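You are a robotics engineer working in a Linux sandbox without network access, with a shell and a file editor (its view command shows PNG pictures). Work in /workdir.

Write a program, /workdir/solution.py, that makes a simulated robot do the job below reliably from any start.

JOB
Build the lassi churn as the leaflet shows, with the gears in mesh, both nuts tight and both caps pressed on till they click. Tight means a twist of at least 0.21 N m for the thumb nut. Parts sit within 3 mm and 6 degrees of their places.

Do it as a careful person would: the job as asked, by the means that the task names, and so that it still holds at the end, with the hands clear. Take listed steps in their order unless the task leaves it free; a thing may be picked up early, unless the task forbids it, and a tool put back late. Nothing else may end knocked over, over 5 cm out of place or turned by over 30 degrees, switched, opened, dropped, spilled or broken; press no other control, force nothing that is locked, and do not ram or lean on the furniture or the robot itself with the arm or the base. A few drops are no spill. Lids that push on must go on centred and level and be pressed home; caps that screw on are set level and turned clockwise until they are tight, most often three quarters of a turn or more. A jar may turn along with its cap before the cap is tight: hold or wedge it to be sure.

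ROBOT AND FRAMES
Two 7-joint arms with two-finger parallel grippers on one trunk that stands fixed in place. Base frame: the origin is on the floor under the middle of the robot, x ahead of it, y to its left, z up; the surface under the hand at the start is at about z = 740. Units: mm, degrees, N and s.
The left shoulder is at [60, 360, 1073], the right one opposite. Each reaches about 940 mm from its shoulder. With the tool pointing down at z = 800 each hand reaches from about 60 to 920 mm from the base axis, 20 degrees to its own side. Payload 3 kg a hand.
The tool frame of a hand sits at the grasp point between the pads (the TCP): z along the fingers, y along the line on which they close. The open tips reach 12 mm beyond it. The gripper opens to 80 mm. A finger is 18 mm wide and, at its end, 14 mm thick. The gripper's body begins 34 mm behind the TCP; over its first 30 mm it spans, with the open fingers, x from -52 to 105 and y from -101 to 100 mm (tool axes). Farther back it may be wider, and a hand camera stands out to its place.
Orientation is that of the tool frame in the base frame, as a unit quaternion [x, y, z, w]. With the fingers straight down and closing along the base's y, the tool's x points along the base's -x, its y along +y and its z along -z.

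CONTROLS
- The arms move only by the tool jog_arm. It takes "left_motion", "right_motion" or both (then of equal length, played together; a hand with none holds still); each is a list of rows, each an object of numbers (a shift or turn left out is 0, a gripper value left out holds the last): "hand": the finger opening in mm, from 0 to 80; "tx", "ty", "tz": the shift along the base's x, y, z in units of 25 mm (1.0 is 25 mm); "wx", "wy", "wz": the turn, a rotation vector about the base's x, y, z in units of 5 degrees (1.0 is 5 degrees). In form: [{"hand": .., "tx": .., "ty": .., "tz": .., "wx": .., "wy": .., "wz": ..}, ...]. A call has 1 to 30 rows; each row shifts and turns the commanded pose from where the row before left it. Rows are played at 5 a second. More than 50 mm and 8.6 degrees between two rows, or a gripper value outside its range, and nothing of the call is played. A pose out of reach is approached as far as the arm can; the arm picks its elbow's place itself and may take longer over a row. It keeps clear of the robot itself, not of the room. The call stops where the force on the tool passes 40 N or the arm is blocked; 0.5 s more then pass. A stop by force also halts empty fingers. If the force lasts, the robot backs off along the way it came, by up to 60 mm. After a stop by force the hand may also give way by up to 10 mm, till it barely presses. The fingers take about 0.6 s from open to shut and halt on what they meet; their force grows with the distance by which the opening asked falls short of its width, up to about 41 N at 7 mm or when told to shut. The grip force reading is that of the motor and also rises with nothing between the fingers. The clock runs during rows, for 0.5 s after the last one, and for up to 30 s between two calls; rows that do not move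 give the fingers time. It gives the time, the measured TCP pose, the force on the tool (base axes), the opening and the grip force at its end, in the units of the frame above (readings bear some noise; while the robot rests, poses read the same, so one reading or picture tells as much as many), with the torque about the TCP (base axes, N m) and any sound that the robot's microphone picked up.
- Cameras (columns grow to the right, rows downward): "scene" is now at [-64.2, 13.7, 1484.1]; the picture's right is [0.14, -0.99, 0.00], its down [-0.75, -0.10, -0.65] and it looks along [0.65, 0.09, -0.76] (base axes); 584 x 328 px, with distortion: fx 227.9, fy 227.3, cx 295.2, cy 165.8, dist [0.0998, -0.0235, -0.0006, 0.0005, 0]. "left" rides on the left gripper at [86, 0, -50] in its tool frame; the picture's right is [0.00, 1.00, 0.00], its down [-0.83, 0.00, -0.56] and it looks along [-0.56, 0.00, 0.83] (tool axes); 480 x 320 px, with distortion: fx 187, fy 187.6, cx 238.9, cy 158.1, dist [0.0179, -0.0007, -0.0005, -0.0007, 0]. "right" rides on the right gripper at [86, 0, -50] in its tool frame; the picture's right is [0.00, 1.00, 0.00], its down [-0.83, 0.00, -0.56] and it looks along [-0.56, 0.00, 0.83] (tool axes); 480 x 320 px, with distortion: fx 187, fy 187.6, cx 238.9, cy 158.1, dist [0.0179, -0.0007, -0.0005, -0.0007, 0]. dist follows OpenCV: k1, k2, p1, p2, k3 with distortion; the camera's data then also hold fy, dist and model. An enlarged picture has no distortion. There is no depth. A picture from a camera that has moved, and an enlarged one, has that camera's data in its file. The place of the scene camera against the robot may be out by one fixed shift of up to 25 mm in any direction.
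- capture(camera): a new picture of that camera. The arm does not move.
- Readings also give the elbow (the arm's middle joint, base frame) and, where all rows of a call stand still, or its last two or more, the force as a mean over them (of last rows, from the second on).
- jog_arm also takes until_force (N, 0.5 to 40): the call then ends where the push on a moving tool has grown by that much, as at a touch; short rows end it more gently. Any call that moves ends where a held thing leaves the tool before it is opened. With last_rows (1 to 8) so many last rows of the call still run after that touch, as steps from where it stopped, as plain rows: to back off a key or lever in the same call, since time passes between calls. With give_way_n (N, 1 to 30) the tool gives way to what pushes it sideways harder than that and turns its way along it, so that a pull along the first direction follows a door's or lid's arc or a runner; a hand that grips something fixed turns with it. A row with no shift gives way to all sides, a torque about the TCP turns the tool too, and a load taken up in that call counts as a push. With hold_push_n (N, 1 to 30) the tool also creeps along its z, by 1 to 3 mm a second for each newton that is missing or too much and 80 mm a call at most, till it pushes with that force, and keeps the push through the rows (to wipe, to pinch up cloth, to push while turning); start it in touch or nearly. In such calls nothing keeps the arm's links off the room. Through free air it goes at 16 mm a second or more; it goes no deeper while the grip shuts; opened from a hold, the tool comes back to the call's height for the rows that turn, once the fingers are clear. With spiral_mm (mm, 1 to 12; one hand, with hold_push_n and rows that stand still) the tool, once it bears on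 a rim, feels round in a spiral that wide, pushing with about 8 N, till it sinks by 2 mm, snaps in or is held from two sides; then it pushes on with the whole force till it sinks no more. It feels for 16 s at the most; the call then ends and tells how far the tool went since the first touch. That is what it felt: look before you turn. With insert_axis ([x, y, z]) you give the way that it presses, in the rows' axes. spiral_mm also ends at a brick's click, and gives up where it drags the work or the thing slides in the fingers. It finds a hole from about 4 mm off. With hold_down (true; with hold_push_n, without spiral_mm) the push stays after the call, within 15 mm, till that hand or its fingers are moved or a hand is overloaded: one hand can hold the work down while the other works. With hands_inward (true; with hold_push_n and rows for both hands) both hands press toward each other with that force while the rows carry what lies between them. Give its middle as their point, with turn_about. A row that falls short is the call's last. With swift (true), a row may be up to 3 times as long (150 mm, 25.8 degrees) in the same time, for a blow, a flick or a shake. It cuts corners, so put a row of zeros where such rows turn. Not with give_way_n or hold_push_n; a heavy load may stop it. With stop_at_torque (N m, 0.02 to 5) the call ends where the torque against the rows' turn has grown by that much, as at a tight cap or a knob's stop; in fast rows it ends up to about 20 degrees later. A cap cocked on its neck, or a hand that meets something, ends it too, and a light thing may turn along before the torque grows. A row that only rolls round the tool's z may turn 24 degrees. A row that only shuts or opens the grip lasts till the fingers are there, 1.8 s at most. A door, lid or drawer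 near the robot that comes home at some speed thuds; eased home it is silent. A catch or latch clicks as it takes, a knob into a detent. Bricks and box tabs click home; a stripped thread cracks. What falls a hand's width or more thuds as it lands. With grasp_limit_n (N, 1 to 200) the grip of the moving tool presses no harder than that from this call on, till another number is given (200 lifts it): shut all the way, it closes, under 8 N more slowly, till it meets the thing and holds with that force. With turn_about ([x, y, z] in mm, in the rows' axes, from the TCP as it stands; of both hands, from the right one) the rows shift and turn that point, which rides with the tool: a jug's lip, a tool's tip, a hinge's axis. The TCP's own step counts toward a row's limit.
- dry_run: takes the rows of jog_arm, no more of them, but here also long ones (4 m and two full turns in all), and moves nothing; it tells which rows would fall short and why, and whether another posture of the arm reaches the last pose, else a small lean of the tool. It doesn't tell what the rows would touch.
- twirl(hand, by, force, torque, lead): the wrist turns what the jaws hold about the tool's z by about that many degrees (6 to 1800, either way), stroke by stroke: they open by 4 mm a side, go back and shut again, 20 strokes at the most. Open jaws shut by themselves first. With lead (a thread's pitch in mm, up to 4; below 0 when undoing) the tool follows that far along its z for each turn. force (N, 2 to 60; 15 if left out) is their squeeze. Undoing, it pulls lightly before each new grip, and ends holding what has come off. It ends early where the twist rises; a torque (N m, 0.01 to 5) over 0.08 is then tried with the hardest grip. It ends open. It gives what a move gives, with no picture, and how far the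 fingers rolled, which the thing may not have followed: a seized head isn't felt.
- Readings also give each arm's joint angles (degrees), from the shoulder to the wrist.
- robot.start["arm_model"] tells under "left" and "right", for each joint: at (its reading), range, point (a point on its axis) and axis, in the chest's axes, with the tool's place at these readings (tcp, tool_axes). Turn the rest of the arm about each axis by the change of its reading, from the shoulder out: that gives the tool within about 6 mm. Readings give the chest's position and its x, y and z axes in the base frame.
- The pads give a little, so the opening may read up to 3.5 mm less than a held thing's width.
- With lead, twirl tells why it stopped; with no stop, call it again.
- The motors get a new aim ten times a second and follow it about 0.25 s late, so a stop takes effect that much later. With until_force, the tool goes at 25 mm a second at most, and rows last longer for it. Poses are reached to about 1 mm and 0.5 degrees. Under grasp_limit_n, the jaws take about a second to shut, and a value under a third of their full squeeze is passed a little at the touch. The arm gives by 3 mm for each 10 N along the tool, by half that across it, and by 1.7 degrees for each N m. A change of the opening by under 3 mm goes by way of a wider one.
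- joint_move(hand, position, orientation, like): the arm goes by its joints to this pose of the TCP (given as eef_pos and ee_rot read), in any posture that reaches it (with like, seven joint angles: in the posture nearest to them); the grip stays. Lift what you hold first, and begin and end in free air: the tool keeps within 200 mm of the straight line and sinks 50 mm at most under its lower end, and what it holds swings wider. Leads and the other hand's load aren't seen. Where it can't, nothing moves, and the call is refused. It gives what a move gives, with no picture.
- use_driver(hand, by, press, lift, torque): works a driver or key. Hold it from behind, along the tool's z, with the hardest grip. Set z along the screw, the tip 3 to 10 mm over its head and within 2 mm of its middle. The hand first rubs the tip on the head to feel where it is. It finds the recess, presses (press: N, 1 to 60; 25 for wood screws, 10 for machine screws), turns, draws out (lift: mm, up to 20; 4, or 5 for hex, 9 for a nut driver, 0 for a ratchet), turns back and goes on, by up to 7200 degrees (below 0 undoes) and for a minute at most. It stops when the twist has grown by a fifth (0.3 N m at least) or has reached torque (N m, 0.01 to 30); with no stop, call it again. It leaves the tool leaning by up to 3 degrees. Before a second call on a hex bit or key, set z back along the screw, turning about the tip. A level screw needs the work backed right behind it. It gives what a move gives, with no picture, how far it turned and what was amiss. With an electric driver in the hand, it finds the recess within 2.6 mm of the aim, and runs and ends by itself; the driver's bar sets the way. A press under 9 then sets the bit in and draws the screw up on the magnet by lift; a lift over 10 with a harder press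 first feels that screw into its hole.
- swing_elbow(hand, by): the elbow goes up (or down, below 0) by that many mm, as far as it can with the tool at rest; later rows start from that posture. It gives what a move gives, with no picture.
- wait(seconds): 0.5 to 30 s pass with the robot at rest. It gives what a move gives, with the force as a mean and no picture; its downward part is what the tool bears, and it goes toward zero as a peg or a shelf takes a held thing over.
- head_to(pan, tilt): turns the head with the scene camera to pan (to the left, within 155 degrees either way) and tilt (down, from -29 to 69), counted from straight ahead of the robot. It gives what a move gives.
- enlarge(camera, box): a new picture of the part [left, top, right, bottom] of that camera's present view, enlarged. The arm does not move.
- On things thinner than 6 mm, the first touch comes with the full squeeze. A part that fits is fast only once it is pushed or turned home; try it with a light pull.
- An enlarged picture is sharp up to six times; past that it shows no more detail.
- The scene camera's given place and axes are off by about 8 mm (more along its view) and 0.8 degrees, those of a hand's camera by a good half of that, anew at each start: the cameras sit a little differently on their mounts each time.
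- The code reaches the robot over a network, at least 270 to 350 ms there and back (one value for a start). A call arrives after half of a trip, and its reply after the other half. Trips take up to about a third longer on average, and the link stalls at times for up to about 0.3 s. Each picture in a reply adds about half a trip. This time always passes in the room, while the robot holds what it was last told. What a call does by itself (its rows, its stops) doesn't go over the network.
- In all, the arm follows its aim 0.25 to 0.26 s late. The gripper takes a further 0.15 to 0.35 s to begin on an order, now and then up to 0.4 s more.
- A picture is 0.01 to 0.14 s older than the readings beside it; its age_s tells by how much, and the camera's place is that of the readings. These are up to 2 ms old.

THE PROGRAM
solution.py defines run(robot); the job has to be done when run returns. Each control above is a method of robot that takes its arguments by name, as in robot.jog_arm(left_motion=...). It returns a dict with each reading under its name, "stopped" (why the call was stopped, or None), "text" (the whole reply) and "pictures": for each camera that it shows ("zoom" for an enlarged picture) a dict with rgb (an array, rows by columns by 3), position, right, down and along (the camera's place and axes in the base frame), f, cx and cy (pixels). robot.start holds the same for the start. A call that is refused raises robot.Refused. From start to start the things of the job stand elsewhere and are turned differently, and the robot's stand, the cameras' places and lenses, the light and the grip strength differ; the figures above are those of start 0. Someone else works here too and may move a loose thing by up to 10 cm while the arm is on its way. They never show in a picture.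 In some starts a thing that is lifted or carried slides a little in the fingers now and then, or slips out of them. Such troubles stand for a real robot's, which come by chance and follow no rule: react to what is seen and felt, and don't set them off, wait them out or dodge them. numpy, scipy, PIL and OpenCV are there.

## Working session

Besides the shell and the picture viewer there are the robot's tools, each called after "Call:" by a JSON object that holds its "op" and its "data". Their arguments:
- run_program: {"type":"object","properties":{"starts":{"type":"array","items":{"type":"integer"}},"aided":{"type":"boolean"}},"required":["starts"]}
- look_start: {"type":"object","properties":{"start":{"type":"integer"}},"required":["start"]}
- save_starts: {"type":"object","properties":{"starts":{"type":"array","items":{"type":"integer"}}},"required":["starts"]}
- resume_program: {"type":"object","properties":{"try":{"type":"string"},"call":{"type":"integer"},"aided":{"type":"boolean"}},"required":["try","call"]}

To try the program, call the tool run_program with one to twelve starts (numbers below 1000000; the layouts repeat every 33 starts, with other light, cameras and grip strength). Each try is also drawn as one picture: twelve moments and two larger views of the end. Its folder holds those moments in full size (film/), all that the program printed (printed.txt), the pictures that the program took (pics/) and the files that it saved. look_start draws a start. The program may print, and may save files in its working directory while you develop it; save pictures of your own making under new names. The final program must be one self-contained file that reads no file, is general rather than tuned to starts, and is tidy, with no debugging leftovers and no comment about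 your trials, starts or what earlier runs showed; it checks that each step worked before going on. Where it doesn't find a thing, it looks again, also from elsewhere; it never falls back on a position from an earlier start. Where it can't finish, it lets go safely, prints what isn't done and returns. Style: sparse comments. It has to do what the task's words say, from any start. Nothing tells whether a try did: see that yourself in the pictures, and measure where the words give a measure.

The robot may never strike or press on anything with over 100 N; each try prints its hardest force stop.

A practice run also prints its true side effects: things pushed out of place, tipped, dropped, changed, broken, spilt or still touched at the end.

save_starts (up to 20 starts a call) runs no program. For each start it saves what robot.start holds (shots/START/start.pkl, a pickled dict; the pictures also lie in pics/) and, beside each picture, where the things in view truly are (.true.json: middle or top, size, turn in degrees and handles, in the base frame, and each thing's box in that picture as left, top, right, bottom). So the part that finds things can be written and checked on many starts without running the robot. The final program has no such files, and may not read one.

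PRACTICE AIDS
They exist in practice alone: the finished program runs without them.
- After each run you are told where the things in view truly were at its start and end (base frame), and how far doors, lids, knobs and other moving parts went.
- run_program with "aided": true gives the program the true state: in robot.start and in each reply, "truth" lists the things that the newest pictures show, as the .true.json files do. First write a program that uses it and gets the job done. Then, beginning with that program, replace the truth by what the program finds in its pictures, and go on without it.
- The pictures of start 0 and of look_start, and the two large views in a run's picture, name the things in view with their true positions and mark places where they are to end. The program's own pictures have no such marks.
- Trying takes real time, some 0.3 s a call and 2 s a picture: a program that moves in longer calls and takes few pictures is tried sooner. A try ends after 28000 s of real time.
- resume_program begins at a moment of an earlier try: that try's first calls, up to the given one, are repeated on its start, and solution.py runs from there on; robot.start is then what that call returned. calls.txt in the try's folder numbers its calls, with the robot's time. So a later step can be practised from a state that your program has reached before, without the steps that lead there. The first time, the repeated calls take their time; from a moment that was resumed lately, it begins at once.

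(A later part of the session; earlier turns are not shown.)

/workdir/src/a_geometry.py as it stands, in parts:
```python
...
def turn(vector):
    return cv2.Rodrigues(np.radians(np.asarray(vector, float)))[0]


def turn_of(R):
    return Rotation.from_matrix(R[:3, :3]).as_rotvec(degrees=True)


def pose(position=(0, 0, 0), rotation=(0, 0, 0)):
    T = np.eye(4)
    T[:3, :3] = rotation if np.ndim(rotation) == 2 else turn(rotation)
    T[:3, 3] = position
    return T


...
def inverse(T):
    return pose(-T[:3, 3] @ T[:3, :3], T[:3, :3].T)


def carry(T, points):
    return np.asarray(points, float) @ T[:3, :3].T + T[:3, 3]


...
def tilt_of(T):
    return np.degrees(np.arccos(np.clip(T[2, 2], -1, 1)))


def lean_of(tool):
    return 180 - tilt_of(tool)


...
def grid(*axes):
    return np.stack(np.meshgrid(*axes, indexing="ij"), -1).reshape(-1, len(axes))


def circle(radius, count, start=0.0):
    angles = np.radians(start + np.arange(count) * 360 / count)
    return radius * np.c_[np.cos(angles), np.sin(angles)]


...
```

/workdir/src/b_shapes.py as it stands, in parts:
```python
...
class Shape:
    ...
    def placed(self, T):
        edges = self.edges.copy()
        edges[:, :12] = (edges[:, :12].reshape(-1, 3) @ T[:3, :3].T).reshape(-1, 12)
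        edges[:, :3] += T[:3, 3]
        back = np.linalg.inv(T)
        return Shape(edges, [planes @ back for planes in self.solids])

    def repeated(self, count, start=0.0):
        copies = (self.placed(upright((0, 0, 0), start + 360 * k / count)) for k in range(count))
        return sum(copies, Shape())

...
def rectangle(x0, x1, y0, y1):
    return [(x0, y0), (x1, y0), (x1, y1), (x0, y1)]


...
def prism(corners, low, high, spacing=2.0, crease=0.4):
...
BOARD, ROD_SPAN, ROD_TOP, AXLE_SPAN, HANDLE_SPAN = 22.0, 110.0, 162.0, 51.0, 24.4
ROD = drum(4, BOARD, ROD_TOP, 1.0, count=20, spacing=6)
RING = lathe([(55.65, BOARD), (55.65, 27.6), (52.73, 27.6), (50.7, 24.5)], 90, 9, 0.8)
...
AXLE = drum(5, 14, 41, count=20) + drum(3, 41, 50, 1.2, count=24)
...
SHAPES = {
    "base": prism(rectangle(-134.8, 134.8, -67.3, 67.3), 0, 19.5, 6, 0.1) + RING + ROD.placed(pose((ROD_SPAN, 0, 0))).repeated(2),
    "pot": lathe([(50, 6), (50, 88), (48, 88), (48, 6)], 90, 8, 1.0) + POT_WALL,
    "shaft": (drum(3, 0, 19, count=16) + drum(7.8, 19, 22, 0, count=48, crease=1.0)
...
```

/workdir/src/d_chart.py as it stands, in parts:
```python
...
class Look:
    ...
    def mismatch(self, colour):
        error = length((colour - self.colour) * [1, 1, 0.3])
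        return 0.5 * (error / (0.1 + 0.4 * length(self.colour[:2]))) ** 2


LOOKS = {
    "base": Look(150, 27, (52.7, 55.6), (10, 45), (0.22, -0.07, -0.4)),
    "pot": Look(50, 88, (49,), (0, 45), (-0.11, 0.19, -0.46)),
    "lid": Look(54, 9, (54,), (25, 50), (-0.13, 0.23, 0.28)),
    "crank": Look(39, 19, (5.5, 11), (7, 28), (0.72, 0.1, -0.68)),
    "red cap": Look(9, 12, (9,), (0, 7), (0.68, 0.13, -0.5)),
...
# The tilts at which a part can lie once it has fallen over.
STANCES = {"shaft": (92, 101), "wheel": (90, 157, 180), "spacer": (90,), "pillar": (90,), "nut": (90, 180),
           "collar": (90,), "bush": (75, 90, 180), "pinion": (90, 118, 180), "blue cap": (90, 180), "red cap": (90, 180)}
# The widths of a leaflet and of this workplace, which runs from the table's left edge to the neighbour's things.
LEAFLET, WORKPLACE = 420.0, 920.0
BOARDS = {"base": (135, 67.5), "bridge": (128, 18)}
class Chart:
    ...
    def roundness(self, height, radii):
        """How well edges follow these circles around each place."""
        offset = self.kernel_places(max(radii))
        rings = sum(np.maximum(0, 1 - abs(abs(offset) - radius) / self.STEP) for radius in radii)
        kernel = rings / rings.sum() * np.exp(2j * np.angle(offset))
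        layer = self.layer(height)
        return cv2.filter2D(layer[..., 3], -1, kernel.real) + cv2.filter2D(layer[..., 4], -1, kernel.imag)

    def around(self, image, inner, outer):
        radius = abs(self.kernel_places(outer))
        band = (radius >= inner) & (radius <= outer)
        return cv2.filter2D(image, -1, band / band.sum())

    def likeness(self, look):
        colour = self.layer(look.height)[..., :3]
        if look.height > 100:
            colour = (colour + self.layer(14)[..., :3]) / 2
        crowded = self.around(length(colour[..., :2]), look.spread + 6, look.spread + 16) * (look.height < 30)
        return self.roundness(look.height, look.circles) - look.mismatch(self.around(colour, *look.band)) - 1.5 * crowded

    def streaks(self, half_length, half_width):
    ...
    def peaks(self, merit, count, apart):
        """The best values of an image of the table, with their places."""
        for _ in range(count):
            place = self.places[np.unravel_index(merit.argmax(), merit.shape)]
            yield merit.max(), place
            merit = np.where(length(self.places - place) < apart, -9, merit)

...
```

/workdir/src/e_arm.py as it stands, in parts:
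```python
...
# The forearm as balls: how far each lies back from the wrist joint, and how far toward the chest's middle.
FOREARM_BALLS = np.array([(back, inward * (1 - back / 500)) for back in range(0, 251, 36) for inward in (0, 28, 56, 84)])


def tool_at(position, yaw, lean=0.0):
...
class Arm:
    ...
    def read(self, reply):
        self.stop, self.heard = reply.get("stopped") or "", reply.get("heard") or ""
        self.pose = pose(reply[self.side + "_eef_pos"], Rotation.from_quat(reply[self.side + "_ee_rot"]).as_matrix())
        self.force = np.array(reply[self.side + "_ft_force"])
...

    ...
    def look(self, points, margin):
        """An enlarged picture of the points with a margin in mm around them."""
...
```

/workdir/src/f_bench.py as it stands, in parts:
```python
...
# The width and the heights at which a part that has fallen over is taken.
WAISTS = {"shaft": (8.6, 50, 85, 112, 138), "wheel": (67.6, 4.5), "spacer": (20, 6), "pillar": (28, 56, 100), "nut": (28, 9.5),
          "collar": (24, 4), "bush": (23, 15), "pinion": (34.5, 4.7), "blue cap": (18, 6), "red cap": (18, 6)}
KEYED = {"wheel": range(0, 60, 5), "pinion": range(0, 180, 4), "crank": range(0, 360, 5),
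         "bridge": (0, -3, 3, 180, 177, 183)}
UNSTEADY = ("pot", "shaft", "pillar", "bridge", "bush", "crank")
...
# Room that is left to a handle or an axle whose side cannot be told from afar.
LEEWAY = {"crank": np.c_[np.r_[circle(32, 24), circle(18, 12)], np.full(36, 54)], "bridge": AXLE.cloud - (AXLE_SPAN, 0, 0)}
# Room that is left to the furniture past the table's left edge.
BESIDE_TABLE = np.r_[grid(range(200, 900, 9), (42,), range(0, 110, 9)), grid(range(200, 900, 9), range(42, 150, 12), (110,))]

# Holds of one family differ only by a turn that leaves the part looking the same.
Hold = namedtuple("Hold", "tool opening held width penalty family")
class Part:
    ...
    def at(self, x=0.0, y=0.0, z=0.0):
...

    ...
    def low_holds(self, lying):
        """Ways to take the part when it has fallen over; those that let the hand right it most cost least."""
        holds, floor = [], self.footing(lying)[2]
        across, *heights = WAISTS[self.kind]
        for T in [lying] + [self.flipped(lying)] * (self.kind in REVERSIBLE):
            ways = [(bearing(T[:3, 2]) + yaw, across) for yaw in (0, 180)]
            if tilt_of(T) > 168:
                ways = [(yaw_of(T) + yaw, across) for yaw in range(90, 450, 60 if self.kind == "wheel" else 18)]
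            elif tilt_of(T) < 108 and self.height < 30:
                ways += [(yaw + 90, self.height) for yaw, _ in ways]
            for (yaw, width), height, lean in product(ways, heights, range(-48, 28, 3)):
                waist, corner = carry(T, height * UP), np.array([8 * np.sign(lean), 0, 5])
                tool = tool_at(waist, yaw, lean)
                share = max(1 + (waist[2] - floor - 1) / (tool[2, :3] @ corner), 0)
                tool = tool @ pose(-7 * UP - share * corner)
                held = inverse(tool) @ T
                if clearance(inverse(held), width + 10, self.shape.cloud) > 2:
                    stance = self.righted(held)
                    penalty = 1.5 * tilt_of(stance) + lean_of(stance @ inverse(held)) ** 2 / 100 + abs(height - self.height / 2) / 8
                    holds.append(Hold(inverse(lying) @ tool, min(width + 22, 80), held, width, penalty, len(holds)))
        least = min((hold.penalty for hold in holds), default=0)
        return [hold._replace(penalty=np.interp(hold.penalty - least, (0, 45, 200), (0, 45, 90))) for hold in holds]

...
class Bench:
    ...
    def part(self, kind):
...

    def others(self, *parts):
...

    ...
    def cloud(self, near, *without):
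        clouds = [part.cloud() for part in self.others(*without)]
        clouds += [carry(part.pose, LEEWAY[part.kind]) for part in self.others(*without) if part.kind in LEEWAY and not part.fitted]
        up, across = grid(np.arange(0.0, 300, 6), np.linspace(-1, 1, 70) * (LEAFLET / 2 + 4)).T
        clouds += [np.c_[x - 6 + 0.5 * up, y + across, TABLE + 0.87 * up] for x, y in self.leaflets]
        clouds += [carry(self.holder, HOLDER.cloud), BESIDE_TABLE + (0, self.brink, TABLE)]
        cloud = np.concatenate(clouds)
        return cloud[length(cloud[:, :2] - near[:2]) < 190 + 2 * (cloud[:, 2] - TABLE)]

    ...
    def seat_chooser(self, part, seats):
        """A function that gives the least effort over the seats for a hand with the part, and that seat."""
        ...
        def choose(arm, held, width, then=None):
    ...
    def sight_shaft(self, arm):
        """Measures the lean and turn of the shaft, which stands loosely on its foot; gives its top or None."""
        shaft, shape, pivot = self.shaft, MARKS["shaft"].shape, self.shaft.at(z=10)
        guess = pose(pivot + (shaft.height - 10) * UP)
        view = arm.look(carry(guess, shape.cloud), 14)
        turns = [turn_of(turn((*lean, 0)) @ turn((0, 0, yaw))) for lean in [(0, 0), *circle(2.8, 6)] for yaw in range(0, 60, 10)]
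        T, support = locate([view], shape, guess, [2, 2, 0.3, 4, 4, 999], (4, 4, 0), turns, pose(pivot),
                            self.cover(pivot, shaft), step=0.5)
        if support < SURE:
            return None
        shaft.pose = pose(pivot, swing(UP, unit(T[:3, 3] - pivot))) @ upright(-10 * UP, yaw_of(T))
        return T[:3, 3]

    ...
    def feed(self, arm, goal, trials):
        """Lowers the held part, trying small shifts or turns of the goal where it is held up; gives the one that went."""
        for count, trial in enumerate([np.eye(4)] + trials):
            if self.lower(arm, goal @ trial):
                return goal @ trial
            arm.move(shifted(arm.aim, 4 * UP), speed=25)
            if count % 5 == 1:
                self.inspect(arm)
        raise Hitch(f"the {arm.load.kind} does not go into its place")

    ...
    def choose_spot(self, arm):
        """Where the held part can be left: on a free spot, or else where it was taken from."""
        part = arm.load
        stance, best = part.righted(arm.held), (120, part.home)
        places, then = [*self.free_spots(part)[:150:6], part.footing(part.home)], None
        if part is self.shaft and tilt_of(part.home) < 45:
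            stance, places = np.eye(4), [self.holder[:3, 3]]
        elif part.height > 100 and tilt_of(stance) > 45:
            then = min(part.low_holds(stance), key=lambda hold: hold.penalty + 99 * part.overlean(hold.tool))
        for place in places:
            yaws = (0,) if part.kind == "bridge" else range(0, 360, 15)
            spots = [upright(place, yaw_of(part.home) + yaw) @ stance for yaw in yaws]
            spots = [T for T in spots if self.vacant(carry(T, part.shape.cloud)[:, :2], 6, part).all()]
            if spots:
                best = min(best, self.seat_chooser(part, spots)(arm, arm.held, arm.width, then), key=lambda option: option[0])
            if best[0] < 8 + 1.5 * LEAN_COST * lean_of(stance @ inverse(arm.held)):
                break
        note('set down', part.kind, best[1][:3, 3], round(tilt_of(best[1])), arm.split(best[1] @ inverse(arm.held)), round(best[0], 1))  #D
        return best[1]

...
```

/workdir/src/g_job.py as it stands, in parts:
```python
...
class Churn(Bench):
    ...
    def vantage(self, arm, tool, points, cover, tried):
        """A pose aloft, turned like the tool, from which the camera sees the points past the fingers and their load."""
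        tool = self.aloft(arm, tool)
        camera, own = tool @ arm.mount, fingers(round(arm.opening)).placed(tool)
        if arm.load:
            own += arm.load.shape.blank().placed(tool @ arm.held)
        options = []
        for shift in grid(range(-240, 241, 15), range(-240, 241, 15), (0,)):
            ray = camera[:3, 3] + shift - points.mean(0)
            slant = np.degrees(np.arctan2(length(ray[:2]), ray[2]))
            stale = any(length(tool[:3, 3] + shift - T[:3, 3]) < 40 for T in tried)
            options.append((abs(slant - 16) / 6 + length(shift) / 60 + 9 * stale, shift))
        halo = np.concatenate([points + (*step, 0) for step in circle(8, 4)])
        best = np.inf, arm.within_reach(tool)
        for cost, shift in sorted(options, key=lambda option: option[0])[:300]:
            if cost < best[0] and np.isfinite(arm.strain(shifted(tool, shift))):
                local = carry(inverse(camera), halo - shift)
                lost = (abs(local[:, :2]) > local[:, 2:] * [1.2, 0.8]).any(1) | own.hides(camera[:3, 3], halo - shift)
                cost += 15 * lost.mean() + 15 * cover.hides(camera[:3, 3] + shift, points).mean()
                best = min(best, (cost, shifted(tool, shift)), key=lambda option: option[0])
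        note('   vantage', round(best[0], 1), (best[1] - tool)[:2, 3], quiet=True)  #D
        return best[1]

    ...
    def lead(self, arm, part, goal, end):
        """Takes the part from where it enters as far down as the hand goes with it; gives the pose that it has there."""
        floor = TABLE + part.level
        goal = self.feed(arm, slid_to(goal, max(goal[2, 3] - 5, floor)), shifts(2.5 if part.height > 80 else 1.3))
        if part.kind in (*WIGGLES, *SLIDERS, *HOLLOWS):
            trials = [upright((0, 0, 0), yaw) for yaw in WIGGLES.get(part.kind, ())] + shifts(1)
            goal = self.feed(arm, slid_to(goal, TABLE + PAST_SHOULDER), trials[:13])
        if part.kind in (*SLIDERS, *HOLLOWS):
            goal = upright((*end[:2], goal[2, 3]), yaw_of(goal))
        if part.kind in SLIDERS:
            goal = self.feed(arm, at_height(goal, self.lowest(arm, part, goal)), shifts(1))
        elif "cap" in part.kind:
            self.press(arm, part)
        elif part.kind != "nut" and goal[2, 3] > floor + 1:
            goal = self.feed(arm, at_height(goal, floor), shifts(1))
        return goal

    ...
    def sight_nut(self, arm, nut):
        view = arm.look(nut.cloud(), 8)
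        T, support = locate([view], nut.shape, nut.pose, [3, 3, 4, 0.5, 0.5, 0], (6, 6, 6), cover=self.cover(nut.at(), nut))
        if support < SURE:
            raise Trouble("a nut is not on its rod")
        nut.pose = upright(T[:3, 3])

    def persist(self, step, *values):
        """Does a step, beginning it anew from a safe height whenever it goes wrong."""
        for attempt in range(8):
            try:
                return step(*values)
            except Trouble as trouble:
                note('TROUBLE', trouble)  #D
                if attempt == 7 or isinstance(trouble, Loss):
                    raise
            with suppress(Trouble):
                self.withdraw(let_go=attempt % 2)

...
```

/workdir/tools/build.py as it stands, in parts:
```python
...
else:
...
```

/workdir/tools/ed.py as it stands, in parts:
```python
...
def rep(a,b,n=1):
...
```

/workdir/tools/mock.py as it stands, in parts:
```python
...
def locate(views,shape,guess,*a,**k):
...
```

```bash
cd /workdir && cat > /tmp/e.py <<'E'
exec(open('/workdir/tools/ed.py').read())
rep('''    "base": prism(rectangle(-134.8, 134.8, -67.3, 67.3), 0, 19.5, 6, 0.1) + RING + ROD.placed(pose((ROD_SPAN, 0, 0))).repeated(2),
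''','''    "base": (prism(rectangle(-134.8, 134.8, -67.3, 67.3), 0, 19.5, 6, 0.1) + RING
             + ROD.placed(pose((ROD_SPAN, 0, 0))).repeated(2)),
''')
rep('''STANCES = {"shaft": (92, 101), "wheel": (90, 157, 180), "spacer": (90,), "pillar": (90,), "nut": (90, 180),
           "collar": (90,), "bush": (75, 90, 180), "pinion": (90, 118, 180), "blue cap": (90, 180), "red cap": (90, 180)}
''','''STANCES = {"shaft": (92, 101), "wheel": (90, 157, 180), "spacer": (90,), "pillar": (90,), "nut": (90, 180),
           "collar": (90,), "bush": (75, 90, 180), "pinion": (90, 118, 180),
           "blue cap": (90, 180), "red cap": (90, 180)}
''')
rep('''        return self.roundness(look.height, look.circles) - look.mismatch(self.around(colour, *look.band)) - 1.5 * crowded
''','''        mismatch = look.mismatch(self.around(colour, *look.band))
        return self.roundness(look.height, look.circles) - mismatch - 1.5 * crowded
''')
rep('''        options = []
        for merit, centre in self.peaks(np.where(allowed, self.likeness(LOOKS[kind]), -9), 5 if kind in BOARDS else 1, 20):
''','''        options, likeness = [], np.where(allowed, self.likeness(LOOKS[kind]), -9)
        for merit, centre in self.peaks(likeness, 5 if kind in BOARDS else 1, 20):
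''')
rep('''FOREARM_BALLS = np.array([(back, inward * (1 - back / 500)) for back in range(0, 251, 36) for inward in (0, 28, 56, 84)])
''','''FOREARM_BALLS = np.array([(back, inward * (1 - back / 500))
                          for back in range(0, 251, 36) for inward in (0, 28, 56, 84)])
''')
rep('''WAISTS = {"shaft": (8.6, 50, 85, 112, 138), "wheel": (67.6, 4.5), "spacer": (20, 6), "pillar": (28, 56, 100), "nut": (28, 9.5),
          "collar": (24, 4), "bush": (23, 15), "pinion": (34.5, 4.7), "blue cap": (18, 6), "red cap": (18, 6)}
''','''WAISTS = {"shaft": (8.6, 50, 85, 112, 138), "wheel": (67.6, 4.5), "spacer": (20, 6), "pillar": (28, 56, 100),
          "nut": (28, 9.5), "collar": (24, 4), "bush": (23, 15), "pinion": (34.5, 4.7),
          "blue cap": (18, 6), "red cap": (18, 6)}
''')
rep('''LEEWAY = {"crank": np.c_[np.r_[circle(32, 24), circle(18, 12)], np.full(36, 54)], "bridge": AXLE.cloud - (AXLE_SPAN, 0, 0)}
''','''LEEWAY = {"crank": np.c_[np.r_[circle(32, 24), circle(18, 12)], np.full(36, 54)],
          "bridge": AXLE.cloud - (AXLE_SPAN, 0, 0)}
''')
rep('''BESIDE_TABLE = np.r_[grid(range(200, 900, 9), (42,), range(0, 110, 9)), grid(range(200, 900, 9), range(42, 150, 12), (110,))]
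''','''BESIDE_TABLE = np.r_[grid(range(200, 900, 9), (42,), range(0, 110, 9)),
                     grid(range(200, 900, 9), range(42, 150, 12), (110,))]
''')
rep('''                    penalty = 1.5 * tilt_of(stance) + lean_of(stance @ inverse(held)) ** 2 / 100 + abs(height - self.height / 2) / 8
''','''                    penalty = (1.5 * tilt_of(stance) + lean_of(stance @ inverse(held)) ** 2 / 100
                               + abs(height - self.height / 2) / 8)
''')
rep('''        clouds += [carry(part.pose, LEEWAY[part.kind]) for part in self.others(*without) if part.kind in LEEWAY and not part.fitted]
''','''        clouds += [carry(part.pose, LEEWAY[part.kind]) for part in self.others(*without)
                   if part.kind in LEEWAY and not part.fitted]
''')
rep('''        turns = [turn_of(turn((*lean, 0)) @ turn((0, 0, yaw))) for lean in [(0, 0), *circle(2.8, 6)] for yaw in range(0, 60, 10)]
''','''        turns = [turn_of(turn((*lean, 0)) @ turn((0, 0, yaw)))
                 for lean in [(0, 0), *circle(2.8, 6)] for yaw in range(0, 60, 10)]
''')
rep('''Lowers the held part, trying small shifts or turns of the goal where it is held up; gives the one that went.''','''Lowers the held part, shifting or turning the goal a little where it is held up; gives the goal that went.''')
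rep('''                best = min(best, self.seat_chooser(part, spots)(arm, arm.held, arm.width, then), key=lambda option: option[0])
''','''                choose = self.seat_chooser(part, spots)
                best = min(best, choose(arm, arm.held, arm.width, then), key=lambda option: option[0])
''')
rep('''Takes the part from where it enters as far down as the hand goes with it; gives the pose that it has there.''','''Takes the part from where it enters as far down as the hand goes with it; gives its pose there.''')
rep('''        T, support = locate([view], nut.shape, nut.pose, [3, 3, 4, 0.5, 0.5, 0], (6, 6, 6), cover=self.cover(nut.at(), nut))
''','''        T, support = locate([view], nut.shape, nut.pose, [3, 3, 4, 0.5, 0.5, 0], (6, 6, 6),
                            cover=self.cover(nut.at(), nut))
''')
rep('''                if attempt == 7 or isinstance(trouble, Loss):
                    raise
''','''                if attempt == 7 or isinstance(trouble, Loss):
                    raise
                print(f"Trying again because {trouble}.")
''')
E
python3 /tmp/e.py; python3 tools/build.py final; python3 tools/lint.py; cat tools/mockall; head -c 1500 tools/mock.py
```

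```text
1799 lines
unused def run
undefined set()
long [] trailing []
words []
#!/bin/bash
cd /workdir; export OMP_NUM_THREADS=1; python3 tools/mock.py $(seq 0 2 32) > /tmp/m1 2>&1 & python3 tools/mock.py $(seq 1 2 32) > /tmp/m2 2>&1; wait; cat /tmp/m1 /tmp/m2 | sed 's/  */ /g' | awk '/^start/{printf "\n%s:",$2; next} /^ grasp/{if($NF>50) printf " %s %s%s;",$2,$NF,/STAGE/?"S":""; next} /^ set down/{next} /^ time/{$1=$2=$3=$4=$5=$6=""} {printf " %s",$0}' | sed 's/  */ /g'
"""mock.py starts... : kinematic dry run with clearance report"""
exec(open('/workdir/tools/common.py').read())
np.set_printoptions(precision=0)
LAY=pickle.load(open('/workdir/view/layouts.pkl','rb')); V='-v' in sys.argv
def note(*a,quiet=False):
    if V or a[0] in('TROUBLE','set down') or a[0]=='grasp' and a[-1]>35 and sys._getframe(2).f_code.co_name=='fetch' or a[0]=='   vantage' and a[1]>7: print(' ',*a,CUR[0] if a[0]!='grasp' else '')
def log_view(*a): pass
CUR=['']
def checkpoint(b): CUR[0]=[p.kind for p in b.parts if not p.fitted][0]
def restore(b): return True
def locate(views,shape,guess,*a,**k):
    f=sys._getframe(1); p=f.f_locals.get('part')
    if f.f_code.co_name=='sight' and p.kind in KEYED: guess=upright(guess[:3,3],p.true_yaw)
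    v=views[-1]; tr=Trace(v,shape,inverse(v.camera)@guess,(v.fingers+(k.get('cover') or (a[4] if len(a)>4 else None) or Shape())).placed(inverse(guess)))
    if tr.weight.sum()<13: print('  few edges',f.f_code.co_name,CUR[0],round(tr.weight.sum()))
    return guess,.9
def axle_forward(v,T): return T
def survey(s,*a): raise SystemError
Churn.survey=survey
class R:
    class Refused(Exception): pass
    def __init__(s,n):
        s.start=pickle.load(open(f'/workdir/shots/{min(n,19)}/start.pkl','rb')); s.st=dict(s.start); s.t=70; s.worst={}; s.calls=0
    def get(s,side): return pose(s.st[side+'_eef_pos'],Rotation.from_quat(s.st[side+'_ee_rot']).as_matrix())
    def put(s,arm,T):
        s.st[arm.side+'_eef_pos']=T[:3,3]; s.st[arm.side+'_e
```

```bash
cd /workdir && OMP_NUM_THREADS=1 python3 tools/mock.py 1 8 2>&1 | cut -c1-200 | tail -8; cp solution.py bak/final_0520.py
```

```text
start 1
  time 1069 calls 327 cpu 20 bridge/hand:5 collar/hand:4
start 8
  grasp crank right [ 912. -377.  766.   10.  -28.   19.] 22 44 (1, 30, 0, 340) STAGE 56.6 
  set down crank [ 440. -224.  740.] 0 [ 440. -224.  766.   27.  -13.   64.] 20.8 crank
  time 1094 calls 340 cpu 25 
```

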